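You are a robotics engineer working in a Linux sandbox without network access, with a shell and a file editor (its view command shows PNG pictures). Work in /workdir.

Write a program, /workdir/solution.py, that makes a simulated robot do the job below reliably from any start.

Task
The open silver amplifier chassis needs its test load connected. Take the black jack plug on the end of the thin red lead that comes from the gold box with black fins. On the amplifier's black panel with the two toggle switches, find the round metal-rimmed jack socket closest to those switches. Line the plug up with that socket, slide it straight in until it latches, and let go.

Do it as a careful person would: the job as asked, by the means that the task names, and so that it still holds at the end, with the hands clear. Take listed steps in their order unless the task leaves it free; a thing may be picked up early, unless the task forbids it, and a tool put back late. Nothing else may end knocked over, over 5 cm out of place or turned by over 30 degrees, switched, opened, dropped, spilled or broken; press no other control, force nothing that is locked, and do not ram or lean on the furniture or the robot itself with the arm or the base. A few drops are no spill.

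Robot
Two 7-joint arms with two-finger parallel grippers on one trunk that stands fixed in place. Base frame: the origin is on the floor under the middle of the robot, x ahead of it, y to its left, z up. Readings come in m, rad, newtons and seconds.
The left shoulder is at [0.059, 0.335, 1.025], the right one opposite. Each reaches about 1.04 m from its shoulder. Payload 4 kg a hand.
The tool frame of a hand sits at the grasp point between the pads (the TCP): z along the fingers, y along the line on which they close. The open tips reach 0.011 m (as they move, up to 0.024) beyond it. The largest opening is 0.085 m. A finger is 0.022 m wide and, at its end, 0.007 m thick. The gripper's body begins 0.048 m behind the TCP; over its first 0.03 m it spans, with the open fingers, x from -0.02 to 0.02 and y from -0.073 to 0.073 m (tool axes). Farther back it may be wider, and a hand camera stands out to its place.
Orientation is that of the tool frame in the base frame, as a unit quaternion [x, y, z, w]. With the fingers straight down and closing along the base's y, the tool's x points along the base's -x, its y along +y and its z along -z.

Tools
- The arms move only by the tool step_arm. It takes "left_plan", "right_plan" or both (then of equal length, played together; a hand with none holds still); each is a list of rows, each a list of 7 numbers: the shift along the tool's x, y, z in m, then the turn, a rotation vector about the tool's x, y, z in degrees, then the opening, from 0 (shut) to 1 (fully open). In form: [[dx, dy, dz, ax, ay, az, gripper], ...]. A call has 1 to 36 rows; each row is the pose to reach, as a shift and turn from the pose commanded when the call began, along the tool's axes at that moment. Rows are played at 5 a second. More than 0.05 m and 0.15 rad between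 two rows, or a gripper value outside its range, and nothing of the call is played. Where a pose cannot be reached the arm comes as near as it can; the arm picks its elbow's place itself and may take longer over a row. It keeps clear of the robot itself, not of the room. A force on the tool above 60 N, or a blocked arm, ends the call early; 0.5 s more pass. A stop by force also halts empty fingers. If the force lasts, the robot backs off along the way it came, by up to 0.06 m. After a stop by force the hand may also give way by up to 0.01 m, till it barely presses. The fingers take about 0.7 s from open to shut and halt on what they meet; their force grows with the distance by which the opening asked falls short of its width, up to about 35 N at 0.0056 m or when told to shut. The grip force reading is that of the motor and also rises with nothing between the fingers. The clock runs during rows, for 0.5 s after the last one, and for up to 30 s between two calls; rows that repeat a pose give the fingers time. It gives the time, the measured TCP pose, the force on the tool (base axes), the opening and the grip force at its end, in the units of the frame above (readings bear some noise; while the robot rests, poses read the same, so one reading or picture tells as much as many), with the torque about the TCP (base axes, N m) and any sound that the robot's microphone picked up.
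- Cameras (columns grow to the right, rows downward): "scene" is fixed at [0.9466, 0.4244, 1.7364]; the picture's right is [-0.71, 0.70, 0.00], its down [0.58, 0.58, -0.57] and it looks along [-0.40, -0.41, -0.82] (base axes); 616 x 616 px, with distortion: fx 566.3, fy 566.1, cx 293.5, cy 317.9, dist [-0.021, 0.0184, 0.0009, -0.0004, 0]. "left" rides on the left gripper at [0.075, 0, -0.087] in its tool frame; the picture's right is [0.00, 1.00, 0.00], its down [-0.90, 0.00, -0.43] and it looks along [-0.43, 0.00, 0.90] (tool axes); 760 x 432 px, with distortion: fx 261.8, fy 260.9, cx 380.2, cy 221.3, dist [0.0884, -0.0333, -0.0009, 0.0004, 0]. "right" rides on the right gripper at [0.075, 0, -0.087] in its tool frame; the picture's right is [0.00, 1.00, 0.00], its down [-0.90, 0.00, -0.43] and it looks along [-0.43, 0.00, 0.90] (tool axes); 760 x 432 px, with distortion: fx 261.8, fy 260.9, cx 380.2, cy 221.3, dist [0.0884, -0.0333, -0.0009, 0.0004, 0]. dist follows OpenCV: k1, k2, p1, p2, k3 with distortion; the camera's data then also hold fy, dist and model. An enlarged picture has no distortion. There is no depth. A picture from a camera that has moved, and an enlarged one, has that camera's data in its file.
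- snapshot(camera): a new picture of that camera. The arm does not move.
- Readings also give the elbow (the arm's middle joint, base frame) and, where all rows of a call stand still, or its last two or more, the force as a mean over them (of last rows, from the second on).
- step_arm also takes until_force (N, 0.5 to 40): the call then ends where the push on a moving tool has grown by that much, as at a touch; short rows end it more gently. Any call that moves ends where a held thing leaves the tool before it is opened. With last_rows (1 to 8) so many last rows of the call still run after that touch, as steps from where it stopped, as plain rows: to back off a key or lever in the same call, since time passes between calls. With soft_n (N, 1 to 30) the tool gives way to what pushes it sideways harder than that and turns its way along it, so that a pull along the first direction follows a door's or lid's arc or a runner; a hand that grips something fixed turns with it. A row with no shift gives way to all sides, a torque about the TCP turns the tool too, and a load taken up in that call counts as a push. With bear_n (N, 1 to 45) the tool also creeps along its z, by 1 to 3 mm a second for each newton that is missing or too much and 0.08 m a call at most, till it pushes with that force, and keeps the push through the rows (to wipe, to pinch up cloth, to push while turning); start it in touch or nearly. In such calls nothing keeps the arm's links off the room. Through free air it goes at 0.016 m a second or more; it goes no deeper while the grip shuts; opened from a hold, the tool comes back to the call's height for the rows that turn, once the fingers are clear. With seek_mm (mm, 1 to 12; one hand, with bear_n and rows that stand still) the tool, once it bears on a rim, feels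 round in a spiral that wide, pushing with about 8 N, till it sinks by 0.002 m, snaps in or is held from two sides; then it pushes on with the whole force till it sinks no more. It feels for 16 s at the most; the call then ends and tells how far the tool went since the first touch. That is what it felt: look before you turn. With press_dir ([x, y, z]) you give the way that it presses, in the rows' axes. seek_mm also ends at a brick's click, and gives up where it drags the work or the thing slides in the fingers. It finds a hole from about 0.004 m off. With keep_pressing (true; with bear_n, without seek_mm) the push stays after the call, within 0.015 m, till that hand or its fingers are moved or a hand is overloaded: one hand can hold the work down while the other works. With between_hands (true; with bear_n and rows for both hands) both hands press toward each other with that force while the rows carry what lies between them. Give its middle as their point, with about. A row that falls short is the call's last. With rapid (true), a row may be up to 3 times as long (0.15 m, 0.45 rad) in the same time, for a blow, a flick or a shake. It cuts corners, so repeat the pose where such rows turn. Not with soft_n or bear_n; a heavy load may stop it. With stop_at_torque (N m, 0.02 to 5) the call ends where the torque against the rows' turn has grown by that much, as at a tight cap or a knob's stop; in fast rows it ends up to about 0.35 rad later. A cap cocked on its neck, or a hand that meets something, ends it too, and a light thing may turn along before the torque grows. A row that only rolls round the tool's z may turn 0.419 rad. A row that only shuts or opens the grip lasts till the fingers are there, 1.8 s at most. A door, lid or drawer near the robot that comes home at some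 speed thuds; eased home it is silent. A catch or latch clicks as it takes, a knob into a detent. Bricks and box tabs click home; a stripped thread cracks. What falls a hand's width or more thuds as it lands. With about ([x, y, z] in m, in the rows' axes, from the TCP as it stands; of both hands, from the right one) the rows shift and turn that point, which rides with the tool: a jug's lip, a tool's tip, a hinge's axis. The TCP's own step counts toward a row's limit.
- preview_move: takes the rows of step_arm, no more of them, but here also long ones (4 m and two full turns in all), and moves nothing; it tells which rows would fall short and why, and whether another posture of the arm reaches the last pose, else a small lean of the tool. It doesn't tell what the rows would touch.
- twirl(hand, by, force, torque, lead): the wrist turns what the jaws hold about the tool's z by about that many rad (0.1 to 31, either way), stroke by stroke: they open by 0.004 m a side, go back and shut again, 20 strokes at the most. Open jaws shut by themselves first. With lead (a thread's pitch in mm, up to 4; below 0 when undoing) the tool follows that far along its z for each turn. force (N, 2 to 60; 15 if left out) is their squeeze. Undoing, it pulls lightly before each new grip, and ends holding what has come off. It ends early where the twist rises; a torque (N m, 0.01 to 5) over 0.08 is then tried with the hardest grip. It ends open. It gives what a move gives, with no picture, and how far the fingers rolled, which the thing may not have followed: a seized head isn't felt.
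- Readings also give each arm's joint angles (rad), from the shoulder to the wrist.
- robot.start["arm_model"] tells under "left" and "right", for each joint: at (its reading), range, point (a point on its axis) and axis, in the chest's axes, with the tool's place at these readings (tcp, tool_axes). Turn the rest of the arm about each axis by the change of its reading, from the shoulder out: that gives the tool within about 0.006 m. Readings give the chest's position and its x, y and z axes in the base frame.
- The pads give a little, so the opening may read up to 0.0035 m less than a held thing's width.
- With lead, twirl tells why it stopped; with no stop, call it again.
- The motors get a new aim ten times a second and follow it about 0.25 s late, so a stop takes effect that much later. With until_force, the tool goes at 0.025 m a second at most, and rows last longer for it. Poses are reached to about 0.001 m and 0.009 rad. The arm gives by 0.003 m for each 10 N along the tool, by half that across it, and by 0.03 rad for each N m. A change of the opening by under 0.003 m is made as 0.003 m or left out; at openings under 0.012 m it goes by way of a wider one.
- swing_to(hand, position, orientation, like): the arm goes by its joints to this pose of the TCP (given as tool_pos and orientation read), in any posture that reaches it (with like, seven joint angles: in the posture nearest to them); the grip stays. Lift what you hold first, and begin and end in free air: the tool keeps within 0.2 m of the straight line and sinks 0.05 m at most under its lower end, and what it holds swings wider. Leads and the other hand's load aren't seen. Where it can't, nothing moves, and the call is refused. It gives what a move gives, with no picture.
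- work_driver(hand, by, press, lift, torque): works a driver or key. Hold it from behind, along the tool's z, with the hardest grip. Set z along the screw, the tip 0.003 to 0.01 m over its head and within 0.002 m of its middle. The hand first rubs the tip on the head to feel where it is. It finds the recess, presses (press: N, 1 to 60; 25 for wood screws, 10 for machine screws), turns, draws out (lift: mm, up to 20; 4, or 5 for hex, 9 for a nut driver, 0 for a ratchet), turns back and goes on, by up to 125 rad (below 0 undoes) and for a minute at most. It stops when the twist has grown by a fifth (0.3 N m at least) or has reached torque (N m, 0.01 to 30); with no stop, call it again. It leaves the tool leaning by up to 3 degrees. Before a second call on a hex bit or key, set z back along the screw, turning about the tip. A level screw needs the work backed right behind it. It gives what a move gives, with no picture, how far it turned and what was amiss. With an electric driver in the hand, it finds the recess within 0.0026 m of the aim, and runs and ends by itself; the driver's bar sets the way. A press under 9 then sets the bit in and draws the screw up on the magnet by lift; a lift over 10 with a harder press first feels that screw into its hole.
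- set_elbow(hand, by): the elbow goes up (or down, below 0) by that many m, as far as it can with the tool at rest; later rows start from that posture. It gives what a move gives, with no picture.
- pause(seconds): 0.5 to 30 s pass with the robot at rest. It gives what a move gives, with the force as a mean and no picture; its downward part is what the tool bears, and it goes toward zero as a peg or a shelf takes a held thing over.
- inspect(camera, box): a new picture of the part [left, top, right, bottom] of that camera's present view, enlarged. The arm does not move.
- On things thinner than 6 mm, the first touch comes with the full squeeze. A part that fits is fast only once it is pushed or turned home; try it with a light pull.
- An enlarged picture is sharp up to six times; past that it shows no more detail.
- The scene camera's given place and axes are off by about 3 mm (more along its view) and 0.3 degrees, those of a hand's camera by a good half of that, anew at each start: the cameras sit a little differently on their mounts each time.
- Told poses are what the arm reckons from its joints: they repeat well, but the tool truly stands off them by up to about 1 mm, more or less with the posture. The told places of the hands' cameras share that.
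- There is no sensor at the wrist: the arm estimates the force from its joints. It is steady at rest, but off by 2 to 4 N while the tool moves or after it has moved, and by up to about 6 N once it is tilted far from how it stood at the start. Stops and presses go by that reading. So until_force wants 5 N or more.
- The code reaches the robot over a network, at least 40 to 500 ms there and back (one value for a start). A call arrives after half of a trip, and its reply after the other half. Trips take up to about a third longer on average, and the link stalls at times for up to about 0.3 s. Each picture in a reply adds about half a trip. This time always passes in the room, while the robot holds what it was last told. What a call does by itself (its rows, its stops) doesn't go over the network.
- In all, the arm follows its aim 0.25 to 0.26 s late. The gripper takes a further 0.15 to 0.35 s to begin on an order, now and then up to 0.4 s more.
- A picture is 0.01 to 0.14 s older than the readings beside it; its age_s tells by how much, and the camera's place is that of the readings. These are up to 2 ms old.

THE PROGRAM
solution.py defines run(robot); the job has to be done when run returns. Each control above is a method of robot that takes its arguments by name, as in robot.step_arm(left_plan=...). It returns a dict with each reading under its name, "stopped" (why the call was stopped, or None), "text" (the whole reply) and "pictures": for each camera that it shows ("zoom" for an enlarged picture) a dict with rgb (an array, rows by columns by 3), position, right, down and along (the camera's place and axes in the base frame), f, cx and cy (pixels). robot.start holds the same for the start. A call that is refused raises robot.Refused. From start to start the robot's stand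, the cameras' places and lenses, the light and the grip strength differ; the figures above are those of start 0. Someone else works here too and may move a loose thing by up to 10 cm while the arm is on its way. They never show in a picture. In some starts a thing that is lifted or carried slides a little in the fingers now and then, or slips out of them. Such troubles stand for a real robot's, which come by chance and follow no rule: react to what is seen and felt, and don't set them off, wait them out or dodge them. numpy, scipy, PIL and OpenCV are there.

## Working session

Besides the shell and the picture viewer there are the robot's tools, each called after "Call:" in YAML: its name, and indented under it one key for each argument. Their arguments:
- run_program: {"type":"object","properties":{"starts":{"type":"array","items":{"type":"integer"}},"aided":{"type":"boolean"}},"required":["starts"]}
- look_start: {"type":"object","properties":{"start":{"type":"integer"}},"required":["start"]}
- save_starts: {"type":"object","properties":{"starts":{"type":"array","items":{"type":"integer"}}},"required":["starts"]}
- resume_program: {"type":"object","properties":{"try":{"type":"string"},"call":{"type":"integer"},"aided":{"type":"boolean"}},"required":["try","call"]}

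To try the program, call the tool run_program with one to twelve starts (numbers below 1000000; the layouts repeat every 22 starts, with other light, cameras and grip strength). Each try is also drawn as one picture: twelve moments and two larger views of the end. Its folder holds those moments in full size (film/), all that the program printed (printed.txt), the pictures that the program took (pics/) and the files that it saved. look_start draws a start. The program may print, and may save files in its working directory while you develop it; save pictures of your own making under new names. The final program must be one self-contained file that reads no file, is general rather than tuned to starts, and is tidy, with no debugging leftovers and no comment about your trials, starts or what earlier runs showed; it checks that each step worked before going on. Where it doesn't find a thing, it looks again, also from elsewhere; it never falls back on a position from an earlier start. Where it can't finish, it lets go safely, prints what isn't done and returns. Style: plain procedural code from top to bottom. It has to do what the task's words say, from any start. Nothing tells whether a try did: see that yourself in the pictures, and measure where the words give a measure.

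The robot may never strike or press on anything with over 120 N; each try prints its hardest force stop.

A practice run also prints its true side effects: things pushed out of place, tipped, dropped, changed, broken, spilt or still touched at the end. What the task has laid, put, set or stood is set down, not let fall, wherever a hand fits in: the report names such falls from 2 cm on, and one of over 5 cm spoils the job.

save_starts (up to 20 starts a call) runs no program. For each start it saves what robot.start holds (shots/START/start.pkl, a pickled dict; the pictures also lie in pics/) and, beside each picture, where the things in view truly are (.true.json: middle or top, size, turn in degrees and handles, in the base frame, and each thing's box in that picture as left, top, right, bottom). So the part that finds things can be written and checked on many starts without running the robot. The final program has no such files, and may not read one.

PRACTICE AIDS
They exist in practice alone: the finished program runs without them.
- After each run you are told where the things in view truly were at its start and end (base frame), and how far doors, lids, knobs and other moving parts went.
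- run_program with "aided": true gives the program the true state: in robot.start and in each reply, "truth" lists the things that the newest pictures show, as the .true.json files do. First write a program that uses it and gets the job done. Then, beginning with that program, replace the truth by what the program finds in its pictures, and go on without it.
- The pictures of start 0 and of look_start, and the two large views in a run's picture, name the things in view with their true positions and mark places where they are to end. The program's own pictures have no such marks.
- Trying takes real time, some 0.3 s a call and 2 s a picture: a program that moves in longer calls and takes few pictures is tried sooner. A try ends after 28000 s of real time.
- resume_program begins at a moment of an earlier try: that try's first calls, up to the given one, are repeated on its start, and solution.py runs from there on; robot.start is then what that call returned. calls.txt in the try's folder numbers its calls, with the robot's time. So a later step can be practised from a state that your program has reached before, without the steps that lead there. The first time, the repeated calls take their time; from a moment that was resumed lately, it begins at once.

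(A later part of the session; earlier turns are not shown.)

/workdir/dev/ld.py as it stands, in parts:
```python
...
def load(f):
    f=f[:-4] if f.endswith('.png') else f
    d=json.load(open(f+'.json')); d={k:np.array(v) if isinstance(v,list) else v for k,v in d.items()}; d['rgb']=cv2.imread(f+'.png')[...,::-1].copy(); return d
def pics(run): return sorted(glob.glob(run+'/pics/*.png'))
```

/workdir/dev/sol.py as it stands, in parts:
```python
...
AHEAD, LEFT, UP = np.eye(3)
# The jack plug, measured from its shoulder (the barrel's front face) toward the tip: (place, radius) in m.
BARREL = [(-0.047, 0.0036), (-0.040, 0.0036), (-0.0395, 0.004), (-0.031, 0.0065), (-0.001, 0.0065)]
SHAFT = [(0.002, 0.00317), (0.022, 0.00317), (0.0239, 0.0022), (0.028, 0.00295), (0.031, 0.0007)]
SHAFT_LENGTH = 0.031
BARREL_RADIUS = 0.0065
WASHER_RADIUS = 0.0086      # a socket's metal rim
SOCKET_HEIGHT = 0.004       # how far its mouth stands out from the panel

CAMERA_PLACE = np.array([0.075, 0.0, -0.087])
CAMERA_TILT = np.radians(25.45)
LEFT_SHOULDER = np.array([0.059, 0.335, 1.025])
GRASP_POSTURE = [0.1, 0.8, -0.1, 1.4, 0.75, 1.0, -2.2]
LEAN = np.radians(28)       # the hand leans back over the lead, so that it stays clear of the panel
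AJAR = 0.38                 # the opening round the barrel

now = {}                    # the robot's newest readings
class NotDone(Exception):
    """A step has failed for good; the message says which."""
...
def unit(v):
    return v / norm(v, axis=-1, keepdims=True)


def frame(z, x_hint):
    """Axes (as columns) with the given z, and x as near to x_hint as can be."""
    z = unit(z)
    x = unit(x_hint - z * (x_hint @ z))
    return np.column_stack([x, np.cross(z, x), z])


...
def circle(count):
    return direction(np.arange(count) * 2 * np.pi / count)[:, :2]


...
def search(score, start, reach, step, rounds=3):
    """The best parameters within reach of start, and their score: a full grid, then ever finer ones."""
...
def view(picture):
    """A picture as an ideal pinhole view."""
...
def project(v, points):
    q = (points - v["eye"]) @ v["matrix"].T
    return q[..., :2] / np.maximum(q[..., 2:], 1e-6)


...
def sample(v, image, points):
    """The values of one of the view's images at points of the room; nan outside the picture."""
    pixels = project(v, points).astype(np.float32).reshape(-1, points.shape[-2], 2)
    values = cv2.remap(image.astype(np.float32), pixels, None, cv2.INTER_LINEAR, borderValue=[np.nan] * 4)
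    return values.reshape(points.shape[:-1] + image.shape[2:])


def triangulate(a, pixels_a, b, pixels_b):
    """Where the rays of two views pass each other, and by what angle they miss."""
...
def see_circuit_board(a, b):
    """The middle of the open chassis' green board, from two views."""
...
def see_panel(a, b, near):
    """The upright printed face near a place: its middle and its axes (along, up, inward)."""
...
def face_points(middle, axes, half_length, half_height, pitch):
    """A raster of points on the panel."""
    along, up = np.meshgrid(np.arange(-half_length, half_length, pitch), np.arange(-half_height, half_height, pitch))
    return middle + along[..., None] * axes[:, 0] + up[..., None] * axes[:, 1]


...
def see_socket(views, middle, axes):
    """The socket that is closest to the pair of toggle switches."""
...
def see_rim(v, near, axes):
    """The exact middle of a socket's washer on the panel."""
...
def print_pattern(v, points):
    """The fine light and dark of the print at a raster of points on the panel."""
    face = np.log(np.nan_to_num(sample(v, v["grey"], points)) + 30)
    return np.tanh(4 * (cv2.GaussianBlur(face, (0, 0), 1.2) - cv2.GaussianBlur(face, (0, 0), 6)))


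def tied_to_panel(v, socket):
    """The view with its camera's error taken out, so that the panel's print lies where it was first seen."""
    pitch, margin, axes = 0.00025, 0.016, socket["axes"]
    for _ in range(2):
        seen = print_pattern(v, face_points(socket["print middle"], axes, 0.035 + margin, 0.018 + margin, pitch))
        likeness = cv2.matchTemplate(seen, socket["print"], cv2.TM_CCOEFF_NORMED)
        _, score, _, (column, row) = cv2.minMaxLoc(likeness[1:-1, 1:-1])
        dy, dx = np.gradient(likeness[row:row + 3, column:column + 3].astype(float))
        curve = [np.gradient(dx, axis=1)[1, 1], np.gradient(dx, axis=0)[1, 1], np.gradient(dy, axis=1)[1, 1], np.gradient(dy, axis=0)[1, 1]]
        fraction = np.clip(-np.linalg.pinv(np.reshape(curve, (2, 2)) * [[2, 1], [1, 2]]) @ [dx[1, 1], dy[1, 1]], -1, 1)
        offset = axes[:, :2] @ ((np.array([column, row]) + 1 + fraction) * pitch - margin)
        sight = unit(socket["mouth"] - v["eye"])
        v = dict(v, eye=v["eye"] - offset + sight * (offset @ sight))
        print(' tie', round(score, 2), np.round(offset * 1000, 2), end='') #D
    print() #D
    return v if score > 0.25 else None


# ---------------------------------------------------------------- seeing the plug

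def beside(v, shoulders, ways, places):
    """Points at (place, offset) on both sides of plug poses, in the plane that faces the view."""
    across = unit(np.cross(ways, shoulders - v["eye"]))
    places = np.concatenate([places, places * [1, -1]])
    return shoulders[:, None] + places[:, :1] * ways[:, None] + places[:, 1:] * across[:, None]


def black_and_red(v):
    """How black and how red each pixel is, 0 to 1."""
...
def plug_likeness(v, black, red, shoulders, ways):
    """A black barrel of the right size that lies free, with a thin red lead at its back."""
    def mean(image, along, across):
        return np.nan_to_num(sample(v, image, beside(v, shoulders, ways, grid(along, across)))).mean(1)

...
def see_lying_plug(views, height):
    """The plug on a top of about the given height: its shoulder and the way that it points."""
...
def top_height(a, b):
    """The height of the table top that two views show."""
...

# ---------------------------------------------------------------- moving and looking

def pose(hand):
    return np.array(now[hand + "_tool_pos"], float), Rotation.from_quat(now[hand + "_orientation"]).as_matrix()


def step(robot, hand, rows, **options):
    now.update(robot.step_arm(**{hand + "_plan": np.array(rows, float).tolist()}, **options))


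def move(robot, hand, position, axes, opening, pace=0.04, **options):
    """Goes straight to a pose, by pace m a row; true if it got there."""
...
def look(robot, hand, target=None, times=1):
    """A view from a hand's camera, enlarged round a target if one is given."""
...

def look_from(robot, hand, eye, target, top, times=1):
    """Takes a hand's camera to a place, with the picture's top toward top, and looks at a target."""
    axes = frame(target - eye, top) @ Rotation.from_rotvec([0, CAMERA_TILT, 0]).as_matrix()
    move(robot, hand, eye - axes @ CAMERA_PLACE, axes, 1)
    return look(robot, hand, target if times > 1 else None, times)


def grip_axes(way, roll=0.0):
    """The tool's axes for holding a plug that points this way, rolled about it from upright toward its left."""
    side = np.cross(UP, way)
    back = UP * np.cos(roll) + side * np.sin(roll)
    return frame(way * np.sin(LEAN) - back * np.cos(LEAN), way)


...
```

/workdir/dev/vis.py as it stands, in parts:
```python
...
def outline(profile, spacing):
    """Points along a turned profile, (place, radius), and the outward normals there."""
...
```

View /workdir/pics/m.png

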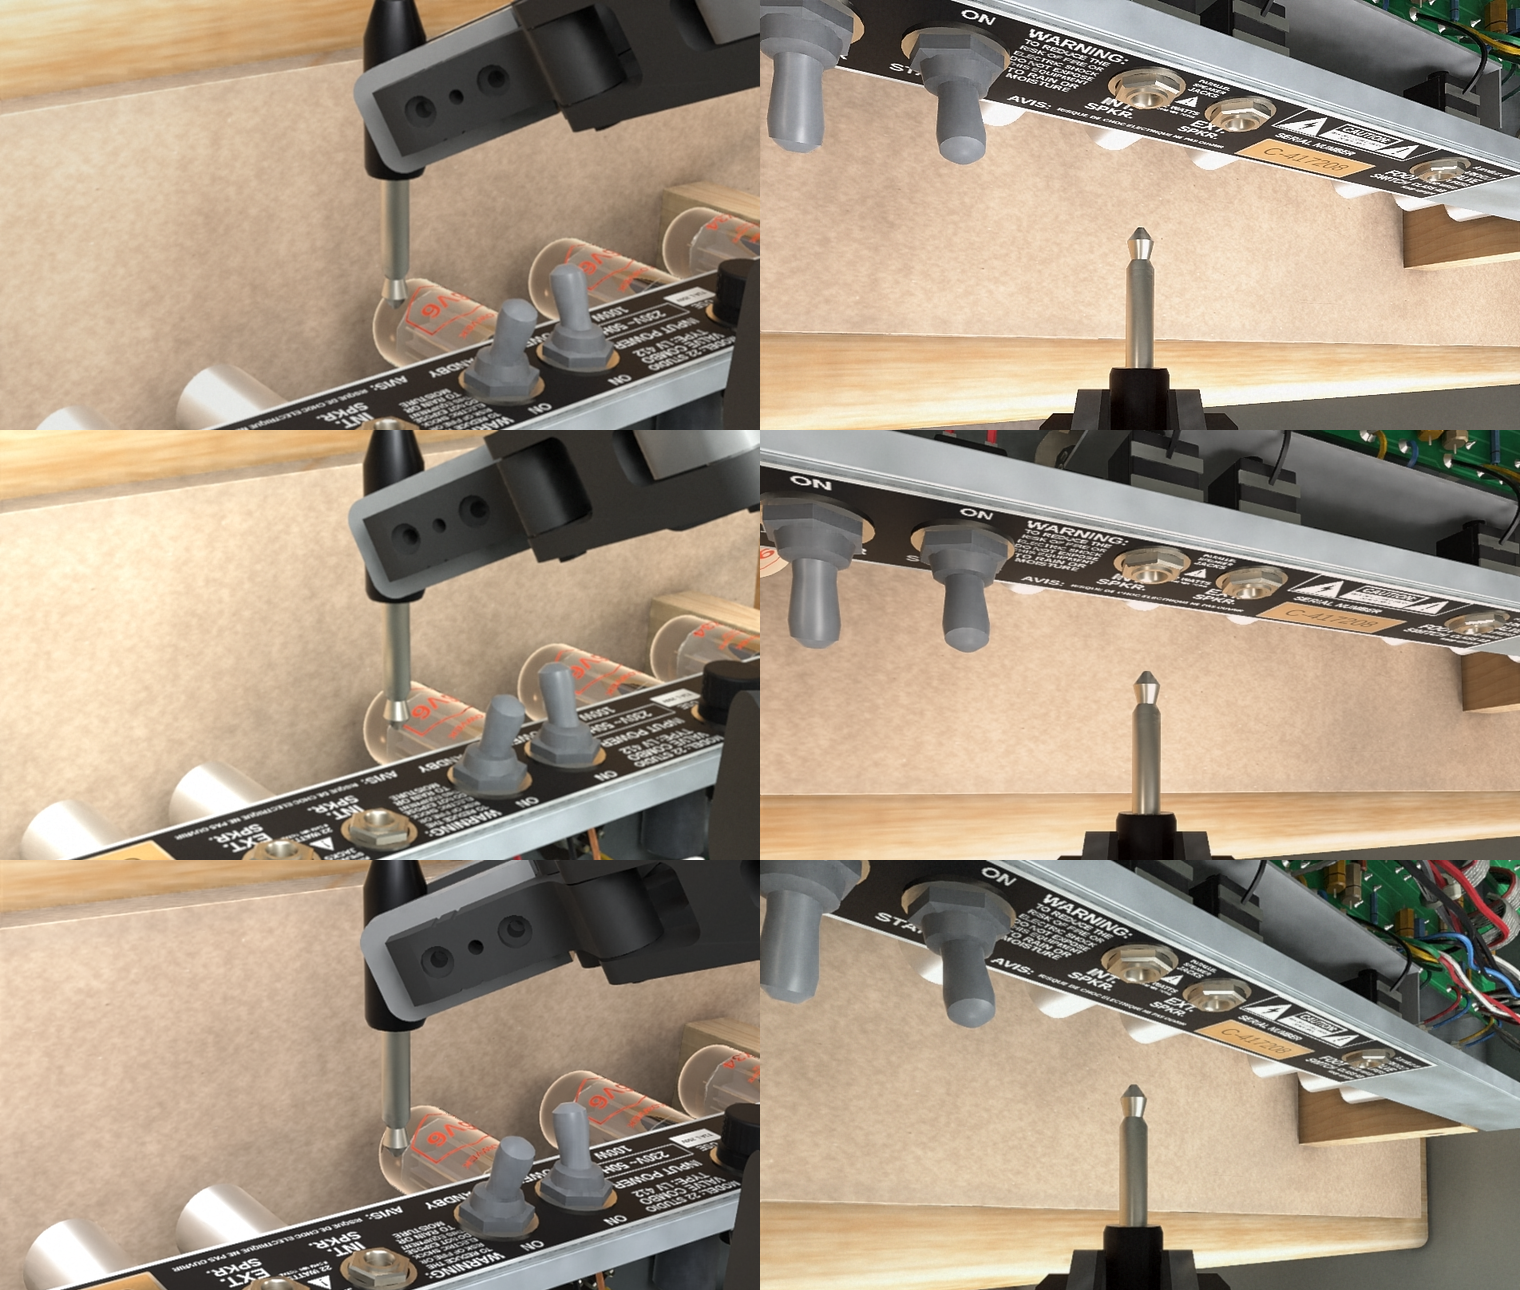

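```bash
cd /workdir; python3 - <<'E'
s=open('dev/sol.py').read()
a=s.index('def tied_to_panel'); b=s.index('# ---------------------------------------------------------------- seeing the plug')
new='''def describe_socket(v, washer, axes, panel_height):
    """A socket as seen from straight ahead: its mouth, the panel's axes, and the print round it."""
    middle = np.array([*washer[:2], panel_height])
    return {"washer": washer, "mouth": washer - SOCKET_HEIGHT * axes[:, 2], "axes": axes, "middle": middle,
            "print": print_pattern(v, face_points(middle, axes, *PRINT_SIZE, PRINT_PITCH))}


def see_washer_again(v, socket):
    """The place on the panel's plane at which a view shows the socket, as told by the print round it."""
    axes, margin = socket["axes"], 0.024
    seen = print_pattern(v, face_points(socket["middle"], axes, *PRINT_SIZE + margin, PRINT_PITCH))
    column, row = cv2.minMaxLoc(cv2.matchTemplate(seen, socket["print"], cv2.TM_CCOEFF_NORMED))[3]
    try:
        score, warp = cv2.findTransformECC(socket["print"], seen, np.float32([[1, 0, column], [0, 1, row]]), cv2.MOTION_AFFINE)
    except cv2.error:
        return None
    pixel = ((socket["washer"] - socket["middle"]) @ axes[:, :2] + PRINT_SIZE) / PRINT_PITCH
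    offset = (warp @ [*pixel, 1] - pixel) * PRINT_PITCH - margin
    print(' tie', round(score, 2), np.round(offset * 1000, 2), np.round(warp[:, :2].ravel(), 3)) #D
    return socket["washer"] + axes[:, :2] @ offset if score > 0.35 and norm(warp[:, :2] - np.eye(2)) < 0.25 else None


def camera_error(v, socket):
    """The least shift of a view's told place that brings the socket to where it was first seen."""
    seen = see_washer_again(v, socket)
    if seen is None:
        return None
    sight = unit(seen - v["eye"])
    return (socket["washer"] - seen) @ (np.eye(3) - np.outer(sight, sight))


'''
s=s[:a]+new+s[b:]
s=s.replace('''CAMERA_PLACE =''','''PRINT_SIZE = np.array([0.035, 0.018])   # half the patch of the panel by which the socket is known again
PRINT_PITCH = 0.00025

CAMERA_PLACE =''',1)
a=s.index('# ---------------------------------------------------------------- moving and looking')
new='''def outline(profile, spacing, depth):
    """Pairs of points (place, radius) just inside and just outside a turned profile."""
    points, normals = [], []
    for a, b in zip(np.array(profile[:-1]), np.array(profile[1:])):
        count = max(1, int(norm(b - a) / spacing))
        points += [a + (b - a) * (k + 0.5) / count for k in range(count)]
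        normals += [unit(np.array([a[1] - b[1], b[0] - a[0]])) * depth] * count
    return np.subtract(points, normals), np.add(points, normals)


def fit_outline(v, shoulder, way, reach, turn):
    """Slides and turns the plug across a view till its outline fits: its shoulder, its way and the score."""
    shade = np.log(cv2.GaussianBlur(v["rgb"].astype(np.float32), (0, 0), 0.7) + 20)
    black = black_and_red(v)[0]
    across = unit(np.cross(way, shoulder - v["eye"]))
    shaft, barrel = outline(SHAFT, 0.001, 0.0003), outline(BARREL, 0.002, 0.0004)

    def poses(tries):
        ways = unit(way + tries[:, 2:] * across)
        return shoulder + tries[:, :1] * across + tries[:, 1:2] * way, ways

    def fit(tries):
        inside, outside = [sample(v, shade, beside(v, *poses(tries), side)) for side in shaft]
        metal = np.nan_to_num(np.tanh(norm(inside - outside, axis=2) / 0.4)).mean(1)
        inside, outside = [sample(v, black, beside(v, *poses(tries), side)) for side in barrel]
        return metal + np.nan_to_num(inside - outside).mean(1)

    best, score = search(fit, np.zeros(3), [reach, reach, turn], [0.0004, 0.001, 0.02])
    shoulders, ways = poses(best[None])
    print(' outline', np.round(best * [1000, 1000, 57.3], 2), round(score, 2)) #D
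    return shoulders[0], ways[0], score


def see_held_plug(views, shoulder, way):
    """The held plug's shoulder and way, from two views and a first guess."""
    for reach, turn in ((0.009, 0.3), (0.002, 0.04)):
        shoulders, ways, scores = map(np.array, zip(*[fit_outline(v, shoulder, way, reach, turn) for v in views]))
        if scores.min() < 0.4:
            return None
        normals = unit(np.cross(ways, shoulders - [v["eye"] for v in views]))
        line = unit(np.cross(*normals))
        way = line * np.sign(line @ way)
        shoulder = np.linalg.solve([*normals, way], [*(normals * shoulders).sum(1), shoulders.mean(0) @ way])
    return shoulder, way


'''
s=s[:a]+new+s[a:]
s=s.replace("(-0.001, 0.0065)]","(-0.001, 0.0065), (0, 0.0058), (0, 0.004)]")
open('dev/sol.py','w').write(s)
E
cat > dev/t6.py <<'E'
import sys,time,pickle; sys.path.insert(0,'dev')
from sol import *
np.set_printoptions(precision=4,suppress=True,linewidth=250)
def draw(v,S,w,so):
    im=cv2.resize(v['rgb'],None,fx=2,fy=2,interpolation=cv2.INTER_CUBIC)
    P=[beside(v,S[None],w[None],outline(p,0.001,0)[0])[0] for p in (SHAFT,BARREL)]
    P.append(so['washer']+circle(40)@so['axes'][:,:2].T*WASHER_RADIUS); P.append(so['mouth']+circle(20)@so['axes'][:,:2].T*0.0032)
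    for q in project(v,np.vstack(P)): cv2.circle(im,tuple(int(c*16) for c in q*2+0.5),16,(0,255,0),-1,cv2.LINE_AA,4)
    u=int(project(v,S)[0]*2)
    return im[:860,u-125:u+125]
if __name__=='__main__':
  ims=[]
  for s in (8,9,10):
    so,(p,R),held,a,b=pickle.load(open(f'runs/012_start{s}/fit25.pkl','rb'))
    so['washer']=so['mouth']+0.004*so['axes'][:,2]; so['middle']=so['print middle']
    t=time.time()
    V=[]
    for v in (a,b):
        e=camera_error(v,so); V.append(dict(v,eye=v['eye']+(e if e is not None else 0)))
    w=R@np.array([np.cos(LEAN),0,np.sin(LEAN)])
    S,w=see_held_plug(V,p+R@held,w)
    print(s,(S+w*0.031-so['mouth'])@so['axes']*1000,w@so['axes']*57.3,time.time()-t)
    ims+=[draw(v,S,w,so) for v in V]
  cv2.imwrite('pics/m.png',np.hstack(ims)[...,::-1])
E
python3 dev/t6.py
```

```text
 tie 0.51 [-2.53  5.75] [ 0.993  0.008 -0.001  0.988]
 tie 0.73 [1.83 4.41] [ 0.958 -0.01   0.003  0.951]
 outline [-0.45 -0.38  1.15] 0.71
 outline [ 0.75 -2.62 -0.86] 0.88
 outline [ 0.   -0.62 -0.43] 0.71
 outline [ 0.   -1.13  0.  ] 0.9
8 [  1.0382  -0.7051 -26.9025] [ 0.1415  1.075  57.2897] 0.7741506099700928
 tie 0.73 [ 7.83 -9.99] [ 1.03   0.002 -0.004  1.033]
 tie 0.33 [ -6.84 -20.47] [ 0.96   0.061 -0.002  1.031]
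 outline [1.95 4.75 1.43] 0.68
 outline [-1.2  -3.62 -0.14] 0.94
 outline [ 0.05  3.   -0.14] 0.64
 outline [ 0.05 -3.75  0.  ] 0.71
9 [  0.5917   3.699  -24.733 ] [ 0.4042  1.4683 57.2798] 0.7816390991210938
 tie 0.67 [ 4.28 -4.  ] [1.007 0.007 0.013 1.011]
 tie 0.69 [-1.92 -2.46] [ 1.017 -0.011  0.013  0.997]
 outline [1.15 1.75 2.44] 0.71
 outline [ 0.85  2.38 -0.29] 0.98
 outline [-0.05  0.25  0.  ] 0.71
 outline [0.   0.12 0.  ] 0.94
10 [  2.1471   0.4604 -23.8904] [ 1.5913  1.841  57.2483] 0.7403757572174072
```

View /workdir/pics/m.png

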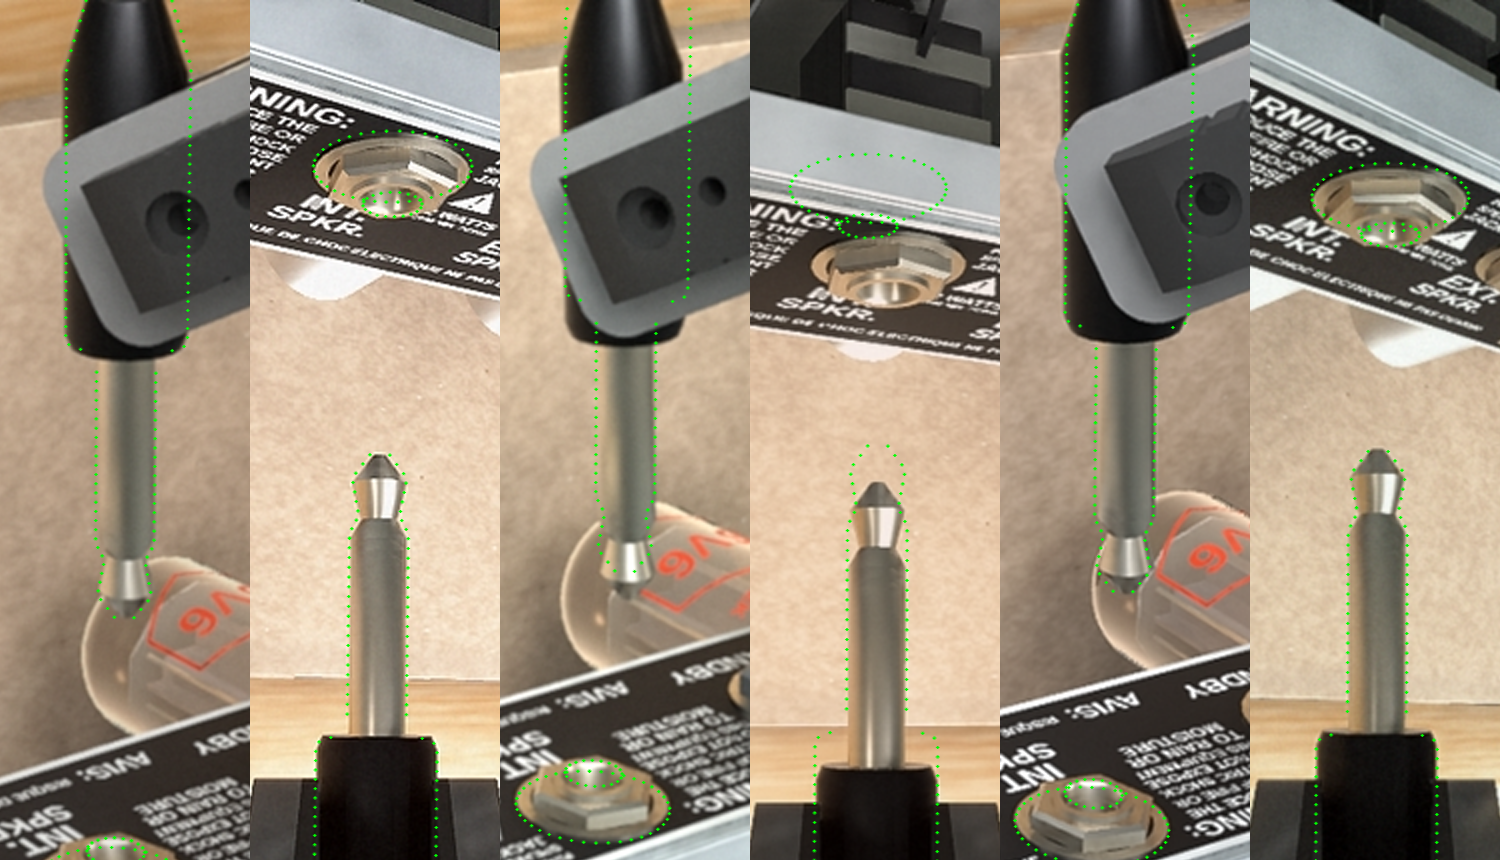

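```bash
cd /workdir; python3 - <<'E'
s=open('dev/sol.py').read()
a=s.index('def grip_axes')
new='''def settle(robot, position, axes):
    """Brings the left hand, with the plug in it, exactly to a pose."""
    for _ in range(5):
        move(robot, "left", position, axes, 0, 0.01)
        print('  settle', np.round((pose("left")[0] - position) * 1000, 2), round(np.degrees(Rotation.from_matrix(pose("left")[1].T @ axes).magnitude()), 2)) #D
        if now["stopped"] or norm(pose("left")[0] - position) < 0.0002:
            break


def holding():
    return abs(now["left_opening"] - 2 * BARREL_RADIUS) < 0.003


def grip_axes(way, roll=0.0):
    """The tool's axes for holding a plug that points this way, rolled about it from upright toward its left."""
    back = UP * np.cos(roll) + np.cross(UP, way) * np.sin(roll)
    return frame(way * np.sin(LEAN) - back * np.cos(LEAN), way)


def grasp_point(shoulder, way):
    """Where the TCP goes so that the fingers' ends clear the table and stay behind the plug's shoulder."""
    return shoulder - grip_axes(way) @ HELD[0]


def plug_pose(socket, held, place, roll):
    """The tool's pose that has the held plug straight, with its tip at a place (along, up, in) from the mouth."""
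    inward = socket["axes"][:, 2]
    axes = grip_axes(inward, roll) @ Rotation.align_vectors([HELD[1]], [held[1]])[0].as_matrix()
    return socket["mouth"] + socket["axes"] @ place - SHAFT_LENGTH * inward - axes @ held[0], axes


def tip_place(socket, held):
    """Where the held plug's tip is (along, up, in) from the socket's mouth."""
    position, axes = pose("left")
    return (position + axes @ (held[0] + SHAFT_LENGTH * held[1]) - socket["mouth"]) @ socket["axes"]


def least_roll(socket):
    """The hand rolls toward its own shoulder only as far as its reach asks, to stay clear of the switches."""
    for roll in np.radians(np.arange(25, 56, 2)):
        position, axes = plug_pose(socket, HELD, [0, 0, SHAFT_LENGTH], roll)
        if norm(position - 0.31 * axes[:, 2] - LEFT_SHOULDER) < 0.69:
            break
    return roll


# ---------------------------------------------------------------- the steps of the job

def find_socket(robot):
    """Finds the wanted socket, and leaves the right camera watching it from above and from the right."""
    for y, lift in ((-0.28, 0.0), (-0.16, 0.02), (-0.42, 0.04), (-0.28, -0.02)):
        board = see_circuit_board(*[look_from(robot, "right", np.array([0.45, y + dy, 1.18]), np.array([0.85, y + dy, 0.92]), -UP)
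                                    for dy in (0.06, -0.06)])
        if board is None:
            continue
        views = [look_from(robot, "right", board + [-0.37, dy, 0.065 + lift], board + [-0.12, dy, 0.025], -UP, 2) for dy in (-0.03, 0.06)]
        panel = see_panel(*views, board)
        if panel is None:
            continue
        middle, axes = panel
        washer = see_socket(views, middle, axes)
        if washer is None:
            continue
        front = look_from(robot, "right", washer - 0.23 * axes[:, 2], washer, -UP, 5)
        washer = see_rim(front, washer, axes)
        if washer is None:
            continue
        move(robot, "right", pose("right")[0] + 0.15 * UP, pose("right")[1], 1)
        aim(robot, "right", washer + axes @ [-0.17, 0.21, -0.144], washer + axes @ [-0.02, -0.02, -0.084], -axes[:, 2])
        side = look(robot, "right", washer, 5)
        seen = see_washer_again(side, describe_socket(front, washer, axes, middle[2]))
        if seen is None:
            continue
        washer = triangulate(front, project(front, washer[None]), side, project(side, seen[None]))[0][0]
        washer = see_rim(front, washer, axes)
        if washer is not None:
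            print('socket', np.round(washer, 4), round(np.degrees(np.arctan2(axes[1, 2], axes[0, 2])), 2)) #D
            return describe_socket(front, washer, axes, middle[2])
    raise NotDone("the socket next to the toggle switches was not found")


def find_plug(robot):
    """The lying plug's shoulder and the way that it points."""
    for x, y in ((0.57, 0.31), (0.5, 0.12), (0.5, 0.48)):
        views = [look_from(robot, "left", np.array([x, y + dy, 1.1]), np.array([x + 0.12, y + dy, 0.75]), -AHEAD) for dy in (-0.06, 0.06)]
        height = top_height(*views)
        plug = None if height is None else see_lying_plug(views, height)
        if plug is not None:
            return plug
    raise NotDone("the plug was not found")


def check_lying_plug(robot, shoulder, way):
    """The lying plug's pose from close above, or None if it is no longer there."""
    v = look(robot, "left", shoulder - 0.01 * way, 2)
    seen, way, score = fit_outline(v, shoulder, way, 0.009, 0.2)
    if score < 0.9:
        return None
    return v["eye"] + (seen - v["eye"]) * (shoulder[2] - v["eye"][2]) / (seen[2] - v["eye"][2]), unit(way * [1, 1, 0])


def pick_up(robot):
    """Grips the plug by its barrel and lifts it; true if it is in the hand."""
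    plug = find_plug(robot)
    now.update(robot.swing_to(hand="left", position=(grasp_point(*plug) + 0.08 * UP).tolist(), like=GRASP_POSTURE,
                              orientation=Rotation.from_matrix(grip_axes(plug[1])).as_quat().tolist()))
    for height in (0.025, 0.02):
        plug = check_lying_plug(robot, *plug)
        if plug is None:
            return False
        move(robot, "left", grasp_point(*plug) + height * UP, grip_axes(plug[1]), AJAR, 0.02)
    move(robot, "left", grasp_point(*plug) - 0.02 * UP, grip_axes(plug[1]), AJAR, 0.002, until_force=6)
    move(robot, "left", pose("left")[0] + 0.0015 * UP, grip_axes(plug[1]), AJAR)
    plug = check_lying_plug(robot, plug[0] + (pose("left")[0] - grasp_point(*plug)) * UP, plug[1])
    if plug is not None:
        print('grasp', np.round(pose("left")[0], 4), np.round((grasp_point(*plug) - pose("left")[0]) * 1000, 1)) #D
        move(robot, "left", grasp_point(*plug), grip_axes(plug[1]), AJAR)
        step(robot, "left", [[0, 0, 0, 0, 0, 0, 0]])
        print('grip', now['left_opening'], now['left_grip_force'], now['left_ft_force']) #D
    gripped = holding()
    move(robot, "left", pose("left")[0] + 0.04 * UP, pose("left")[1], 0 if gripped else AJAR, 0.015)
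    return holding()


def carry(robot, socket):
    """Takes the plug along the bench to in front of the socket; true if it is still in the hand."""
    for place, roll in (([0.3, -0.04, -0.045], 0.0), ([0, 0, -0.045], least_roll(socket))):
        move(robot, "left", *plug_pose(socket, HELD, place, roll), 0, 0.025)
        T(robot, 'left') #D
        if not holding():
            return False
    return True


def measure_held(robot, socket, held):
    """The plug's shoulder and way in the tool's frame, as the two hand cameras see it beside the socket."""
    position, axes = pose("left")
    shoulder, way = position + axes @ held[0], axes @ held[1]
    errors = [camera_error(look(robot, hand, socket["washer"], times), socket) for hand, times in (("right", 5), ("left", 3))]
    if any(error is None for error in errors):
        return None
    views = [look(robot, "right", shoulder - 0.008 * way, 5), look(robot, "left", shoulder + 0.012 * way, 3.5)]
    plug = see_held_plug([dict(v, eye=v["eye"] + error) for v, error in zip(views, errors)], shoulder, way)
    return None if plug is None else np.array([plug[0] - position, plug[1]]) @ axes


def line_up(robot, socket):
    """Sets the plug on the socket's axis, a little in front of it; gives its pose in the hand."""
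    held = HELD
    for _ in range(6):
        measured = measure_held(robot, socket, held)
        if measured is None:
            return None
        change = (measured - held) * [[1], [SHAFT_LENGTH]]
        held = measured
        print('held', np.round(held[0] * 1000, 2), np.round(np.degrees(held[1] - HELD[1]), 2), 'tip', np.round(tip_place(socket, held) * 1000, 2)) #D
        if norm(np.cross(change.sum(0), held[1])) < 0.0003 and norm(change[1]) < 0.0004:
            return held
        settle(robot, *plug_pose(socket, held, [0, 0, -0.026], least_roll(socket)))
    return held


def slide_in(robot, socket, held):
    """Slides the tip into the hole with a light touch; true if it got past the rim."""
    roll = least_roll(socket)
    settle(robot, *plug_pose(socket, held, [0, 0, -0.003], roll))
    move(robot, "left", *plug_pose(socket, held, [0, 0, 0.016], roll), 0, 0.002, until_force=6)
    print('slide', np.round(tip_place(socket, held) * 1000, 2), now['left_ft_force']) #D
    return tip_place(socket, held)[2] > 0.008


def push_home(robot, socket, held):
    """Pushes on in small steps till the latch is heard; true if it was."""
    for _ in range(25):
        inward = pose("left")[1].T @ socket["axes"][:, 2]
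        step(robot, "left", [[*0.0015 * inward, 0, 0, 0, 0]])
        heard = [line for line in now["text"].split("\\n") if "heard" in line]
        print('  push', np.round(tip_place(socket, held) * 1000, 1), now['left_ft_force'], heard) #D
        if heard:
            return True
        if tip_place(socket, held)[2] > SHAFT_LENGTH + 0.006:
            break
    return False


def let_go(robot):
    step(robot, "left", [[0, 0, 0, 0, 0, 0, 0.28]])
    position, axes = pose("left")
    move(robot, "left", position - 0.1 * axes[:, 2], axes, 0.28, 0.015)


def run(robot):
    now.update(robot.start)
    socket = find_socket(robot)
    if not (pick_up(robot) and carry(robot, socket)):
        print('LOST'); return
    held = line_up(robot, socket)
    if held is None or not slide_in(robot, socket, held):
        print('NO ENTRY'); return
    push_home(robot, socket, held)
    move(robot, "left", pose("left")[0] - 0.008 * socket["axes"][:, 2], pose("left")[1], 0, 0.002)
    print('relieved', np.round(tip_place(socket, held) * 1000, 1), now['left_ft_force']) #D
    let_go(robot)
    look(robot, "right", socket["mouth"] - 0.02 * socket["axes"][:, 2], 5)


def T(robot, cam): #D
    if 'truth' not in robot.start: return #D
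    for t in robot.snapshot(camera=cam).get('truth', []): #D
        if t['name'] == 'speaker plug': q, Q = pose('left'); print('   truth', t['centre'], t['tilt'], np.round(Q.T @ (t['centre'] - q) * 1000)) #D
'''
s=s[:a]+new
a=s.index('def look_from'); b=s.index('def settle')
s=s[:a]+'''def aim(robot, hand, eye, target, top):
    """Takes a hand's camera to a place and points it at a target, with the picture's top toward top."""
    axes = frame(target - eye, top) @ Rotation.from_rotvec([0, CAMERA_TILT, 0]).as_matrix()
    move(robot, hand, eye - axes @ CAMERA_PLACE, axes, 1)


def look_from(robot, hand, eye, target, top, times=1):
    aim(robot, hand, eye, target, top)
    return look(robot, hand, target if times > 1 else None, times)


'''+s[b:]
s=s.replace('''AJAR = 0.38 ''','''HELD = np.array([[0.0128, 0.0, 0.0293], [np.cos(LEAN), 0.0, np.sin(LEAN)]])   # plug's shoulder and way, tool frame
AJAR = 0.38 ''')
open('dev/sol.py','w').write(s)
import numpy as np
t=np.radians(28); be=0.024*np.sin(t)+0.011*np.cos(t)+0.004; ab=0.024*np.cos(t)+0.011*np.sin(t)-0.0065
print(be*np.cos(t)-ab*np.sin(t), be*np.sin(t)+ab*np.cos(t))
E
cp dev/sol.py solution.py; python3 -c "import solution"
```

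```text
0.012734477467722214 0.029258140195666
```

Call:
run_program:
  starts: [8,9,10]

```text
start 8: the program ran to its end; ended at 43 s after 24 calls; force stops 0; side effects: none; picture: runs/013_start8/film.png
truly, at the start (base frame, m): speaker plug middle [0.628, 0.38, 0.752], turned -177.0 degrees; internal speaker jack middle [0.714, -0.324, 0.896], turned -91.0 degrees; fuse cap middle [0.694, -0.2, 0.896], turned -91.0 degrees; amplifier power switch middle [0.689, -0.257, 0.886], turned to -18.0 degrees (shut -18.0, open 18.0); amplifier standby switch middle [0.688, -0.284, 0.892], turned to 18.0 degrees (shut -18.0, open 18.0); power valve middle [0.736, -0.163, 0.831], turned -91.0 degrees; power valve middle [0.734, -0.233, 0.831], turned -91.0 degrees; rectifier valve middle [0.737, -0.097, 0.833], turned -91.0 degrees; valve shield middle [0.732, -0.318, 0.836], turned -91.0 degrees
truly, at the end (base frame, m): speaker plug middle [0.628, 0.38, 0.752], turned -177.0 degrees; internal speaker jack middle [0.714, -0.324, 0.896], turned -91.0 degrees; dummy load middle [0.708, 0.46, 0.781], turned -90.0 degrees; speaker lead middle [0.674, 0.235, 0.748]; amplifier cord middle [0.761, 0.222, 0.768]; amplifier standby switch middle [0.688, -0.284, 0.892], turned to 18.0 degrees (shut -18.0, open 18.0); valve shield middle [0.73, -0.408, 0.836], turned -91.0 degrees; valve shield middle [0.731, -0.363, 0.836], turned -91.0 degrees; amplifier power switch middle [0.689, -0.257, 0.886], turned to -18.0 degrees (shut -18.0, open 18.0); valve shield middle [0.727, -0.541, 0.836], turned -91.0 degrees; valve shield middle [0.732, -0.318, 0.836], turned -91.0 degrees; amplifier chassis middle [0.786, -0.331, 0.858], turned -91.0 degrees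; note pad middle [0.889, 0.272, 0.857], turned -121.0 degrees; amplifier plug middle [0.805, 0.572, 0.793], turned -90.0 degrees; fuse cap middle [0.694, -0.2, 0.896], turned -91.0 degrees; power valve middle [0.734, -0.233, 0.831], turned -91.0 degrees
truly, parts that move: amplifier power switch turns from -18 (shut) to 18 (open) degrees: -18 at the start, -18 to -18 on the way, -18 at the end; amplifier standby switch turns from -18 (shut) to 18 (open) degrees: 18 at the start, 18 to 18 on the way, 18 at the end; bass knob turns from -140 (shut) to 140 (open) degrees: -50 at the start, -50 to -50 on the way, -50 at the end; reverb knob turns from -140 (shut) to 140 (open) degrees: -50 at the start, -50 to -50 on the way, -50 at the end; treble knob turns from -140 (shut) to 140 (open) degrees: -50 at the start, -50 to -50 on the way, -50 at the end; right power valve retainer turns from 0 (shut) to 14 (open) degrees: -0 at the start, -0 to -0 on the way, -0 at the end; left power valve retainer turns from 0 (shut) to 14 (open) degrees: -0 at the start, -0 to -0 on the way, -0 at the end; rectifier retainer turns from 0 (shut) to 14 (open) degrees: -0 at the start, -0 to -0 on the way, -0 at the end
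washers [0.96 0.99] [0.91 0.87] [0.91 0.87]
  short right [ 0.579 -0.321  0.926] [ 0.0025 -0.0005  0.0017] None
rim [-0.3  0.3  8.6] 0.93
 tie 0.77 [-2.88  5.95] [ 0.989  0.011 -0.     0.982]
rim [-0.6  -0.5   8.72] 0.93
socket [ 0.7021 -0.324   0.896 ] -1.51
lying [0.628  0.3648 0.7535 1.6   ] 1.15
 outline [-0.85 -0.25 -1.58] 0.84
LOST

start 9: the program ran to its end; ended at 36 s after 24 calls; force stops 0; side effects: none; picture: runs/013_start9/film.png
truly, at the start (base frame, m): speaker plug middle [0.628, 0.43, 0.752], turned -177.0 degrees; internal speaker jack middle [0.714, -0.274, 0.896], turned -91.0 degrees; fuse cap middle [0.694, -0.15, 0.896], turned -91.0 degrees; amplifier power switch middle [0.689, -0.207, 0.886], turned to -18.0 degrees (shut -18.0, open 18.0); amplifier standby switch middle [0.688, -0.234, 0.892], turned to 18.0 degrees (shut -18.0, open 18.0); power valve middle [0.734, -0.183, 0.831], turned -91.0 degrees; power valve middle [0.736, -0.113, 0.831], turned -91.0 degrees; rectifier valve middle [0.737, -0.047, 0.833], turned -91.0 degrees; valve shield middle [0.732, -0.268, 0.836], turned -91.0 degrees; valve shield middle [0.731, -0.313, 0.836], turned -91.0 degrees; amplifier chassis middle [0.786, -0.281, 0.858], turned -91.0 degrees; valve shield middle [0.73, -0.358, 0.836], turned -91.0 degrees
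truly, at the end (base frame, m): speaker plug middle [0.628, 0.43, 0.752], turned -177.0 degrees; internal speaker jack middle [0.714, -0.274, 0.896], turned -91.0 degrees; dummy load middle [0.708, 0.51, 0.781], turned -90.0 degrees; speaker lead middle [0.674, 0.285, 0.748]; amplifier cord middle [0.761, 0.272, 0.768]; amplifier standby switch middle [0.688, -0.234, 0.892], turned to 18.0 degrees (shut -18.0, open 18.0); valve shield middle [0.73, -0.358, 0.836], turned -91.0 degrees; valve shield middle [0.731, -0.313, 0.836], turned -91.0 degrees; amplifier power switch middle [0.689, -0.207, 0.886], turned to -18.0 degrees (shut -18.0, open 18.0); valve shield middle [0.727, -0.491, 0.836], turned -91.0 degrees; valve shield middle [0.732, -0.268, 0.836], turned -91.0 degrees; valve shield middle [0.726, -0.536, 0.836], turned -91.0 degrees; amplifier chassis middle [0.786, -0.281, 0.858], turned -91.0 degrees; note pad middle [0.889, 0.322, 0.857], turned -121.0 degrees; fuse cap middle [0.694, -0.15, 0.896], turned -91.0 degrees; amplifier plug middle [0.805, 0.622, 0.793], turned -90.0 degrees
truly, parts that move: amplifier power switch turns from -18 (shut) to 18 (open) degrees: -18 at the start, -18 to -18 on the way, -18 at the end; amplifier standby switch turns from -18 (shut) to 18 (open) degrees: 18 at the start, 18 to 18 on the way, 18 at the end; bass knob turns from -140 (shut) to 140 (open) degrees: -50 at the start, -50 to -50 on the way, -50 at the end; treble knob turns from -140 (shut) to 140 (open) degrees: -50 at the start, -50 to -50 on the way, -50 at the end; reverb knob turns from -140 (shut) to 140 (open) degrees: -50 at the start, -50 to -50 on the way, -50 at the end; volume knob turns from -140 (shut) to 140 (open) degrees: -140 at the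 start, -140 to -140 on the way, -140 at the end; right power valve retainer turns from 0 (shut) to 14 (open) degrees: -0 at the start, -0 to -0 on the way, -0 at the end; left power valve retainer turns from 0 (shut) to 14 (open) degrees: -0 at the start, -0 to -0 on the way, -0 at the end
washers [0.98 0.97] [0.98 0.85] [0.98 0.85]
rim [-0.23  1.18  8.6 ] 0.93
 tie 0.74 [ 6.45 -8.59] [ 1.028  0.007 -0.007  1.025]
rim [0.15 0.12 8.4 ] 0.93
socket [ 0.7006 -0.273   0.8972] -1.51
lying [0.6297 0.4158 0.7537 1.575 ] 1.15
 outline [ 0.3  -3.88  0.29] 0.76
LOST

start 10: the program ran to its end; ended at 42 s after 24 calls; force stops 0; side effects: none; picture: runs/013_start10/film.png
truly, at the start (base frame, m): speaker plug middle [0.628, 0.33, 0.752], turned -177.0 degrees; internal speaker jack middle [0.714, -0.374, 0.896], turned -91.0 degrees; fuse cap middle [0.694, -0.25, 0.896], turned -91.0 degrees; amplifier power switch middle [0.689, -0.307, 0.886], turned to -18.0 degrees (shut -18.0, open 18.0); amplifier standby switch middle [0.688, -0.334, 0.892], turned to 18.0 degrees (shut -18.0, open 18.0)
truly, at the end (base frame, m): speaker plug middle [0.628, 0.33, 0.752], turned -177.0 degrees; internal speaker jack middle [0.714, -0.374, 0.896], turned -91.0 degrees; dummy load middle [0.708, 0.41, 0.781], turned -90.0 degrees; speaker lead middle [0.674, 0.185, 0.748]; amplifier cord middle [0.761, 0.172, 0.768]; amplifier standby switch middle [0.688, -0.334, 0.892], turned to 18.0 degrees (shut -18.0, open 18.0); valve shield middle [0.73, -0.458, 0.836], turned -91.0 degrees; amplifier power switch middle [0.689, -0.307, 0.886], turned to -18.0 degrees (shut -18.0, open 18.0); valve shield middle [0.728, -0.544, 0.836], turned -91.0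 degrees; valve shield middle [0.731, -0.413, 0.836], turned -91.0 degrees; valve shield middle [0.727, -0.591, 0.836], turned -91.0 degrees; valve shield middle [0.732, -0.368, 0.836], turned -91.0 degrees; amplifier chassis middle [0.786, -0.381, 0.858], turned -91.0 degrees; valve shield middle [0.726, -0.636, 0.836], turned -91.0 degrees; note pad middle [0.889, 0.222, 0.857], turned -121.0 degrees; fuse cap middle [0.694, -0.25, 0.896], turned -91.0 degrees
truly, parts that move: amplifier power switch turns from -18 (shut) to 18 (open) degrees: -18 at the start, -18 to -18 on the way, -18 at the end; amplifier standby switch turns from -18 (shut) to 18 (open) degrees: 18 at the start, 18 to 18 on the way, 18 at the end; reverb knob turns from -140 (shut) to 140 (open) degrees: -50 at the start, -50 to -50 on the way, -50 at the end; bass knob turns from -140 (shut) to 140 (open) degrees: -50 at the start, -50 to -50 on the way, -50 at the end; treble knob turns from -140 (shut) to 140 (open) degrees: -50 at the start, -50 to -50 on the way, -50 at the end; right power valve retainer turns from 0 (shut) to 14 (open) degrees: -0 at the start, -0 to -0 on the way, -0 at the end; left power valve retainer turns from 0 (shut) to 14 (open) degrees: -0 at the start, -0 to -0 on the way, -0 at the end; rectifier retainer turns from 0 (shut) to 14 (open) degrees: -0 at the start, -0 to -0 on the way, -0 at the end
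washers [0.89 0.98 1.  ] [0.99 0.86] [0.99 0.86]
rim [0.2  0.45 8.58] 0.94
  short right [ 0.61  -0.486  1.02 ] [-0.0017  0.0065  0.0046] None
 tie 0.77 [ 3.89 -3.7 ] [1.006 0.01  0.013 1.009]
rim [-0.38 -0.25  8.48] 0.94
socket [ 0.6993 -0.3733  0.8953] -0.87
lying [0.6276 0.3156 0.7507 1.575 ] 1.1
 outline [-0.25  0.    0.72] 0.8
LOST
```

```bash
cd /workdir; cat > dev/t7.py <<'E'
import sys,time,pickle,io,contextlib; sys.path.insert(0,'dev')
from sol import *; from ld import *
np.set_printoptions(precision=2,suppress=True,linewidth=250)
ims=[]
for s,y in ((8,.384),(9,.434),(10,.334)):
    fs=[f for f in pics(f'runs/012_start{s}') if 'zoom' in f][4:7]
    for f in fs:
        v=view(load(f)); out=[]; ims.append(v['rgb'][:430,130:630])
        for d in ([0,0,0],[0.02,0,0],[-0.02,0,0],[0,0.03,0],[0,-0.03,0],[0,-0.015,0],[0,0.015,0],[0.04,0.04,0]):
            with contextlib.redirect_stdout(io.StringIO()):
                S,w,sc=fit_outline(v,np.array([0.628,y,0.7515])+d,LEFT,0.009,0.2)
            out.append((sc,plug_likeness(v,*black_and_red(v),S[None],w[None])[0]))
            if not any(d): print(s,(S-[0.628,y,0.7515])*1000,end=' ')
        print(np.array(out).T.ravel())
cv2.imwrite('pics/m.png',np.vstack([np.hstack(ims[k:k+3]) for k in (0,3)])[...,::-1])
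E
python3 dev/t7.py
```

```text
8 [0.1 0.5 0. ] [ 0.96  0.42  0.22  0.52  0.77  0.83  0.89  0.26  1.07 -0.24 -0.65  0.16  0.05  0.81  0.97  0.  ]
8 [0.   0.38 0.  ] [0.85 0.31 0.44 0.5  0.8  0.75 0.8  0.3  1.05 0.11 0.06 0.16 0.02 0.89 0.87 0.01]
8 [0.1  0.62 0.  ] [0.99 0.31 0.46 0.51 0.78 0.89 0.93 0.24 1.05 0.04 0.07 0.17 0.04 0.82 0.94 0.01]
9 [ 1.1  -2.   -0.01] [ 0.97  0.42  0.18  0.48  0.78  0.85  0.64  0.28  1.07 -0.28  0.    0.19  0.01  0.99  0.82  0.  ]
9 [ 1.1   1.25 -0.01] [ 0.81  0.38  0.4   0.45  0.79  0.75  0.61  0.3   1.03 -0.45  0.11  0.21  0.02  0.98  0.15  0.  ]
9 [ 1.15 -1.88 -0.01] [ 0.99  0.34  0.33  0.48  0.75  0.94  0.71  0.22  1.01 -0.53  0.12  0.2   0.04  0.85  0.91  0.01]
10 [-0.4   1.38 -0.  ] [ 0.9   0.22  0.26  0.49  0.79  0.75  0.83  0.23  1.12  0.   -0.3   0.08  0.02  0.75  1.01  0.  ]
10 [-0.5  1.5  0. ] [0.82 0.26 0.42 0.49 0.79 0.71 0.81 0.3  1.15 0.05 0.08 0.08 0.03 0.84 0.88 0.01]
10 [-0.9   0.88 -0.01] [0.85 0.31 0.42 0.45 0.76 0.75 0.77 0.22 1.03 0.12 0.09 0.1  0.04 0.7  0.84 0.01]
```

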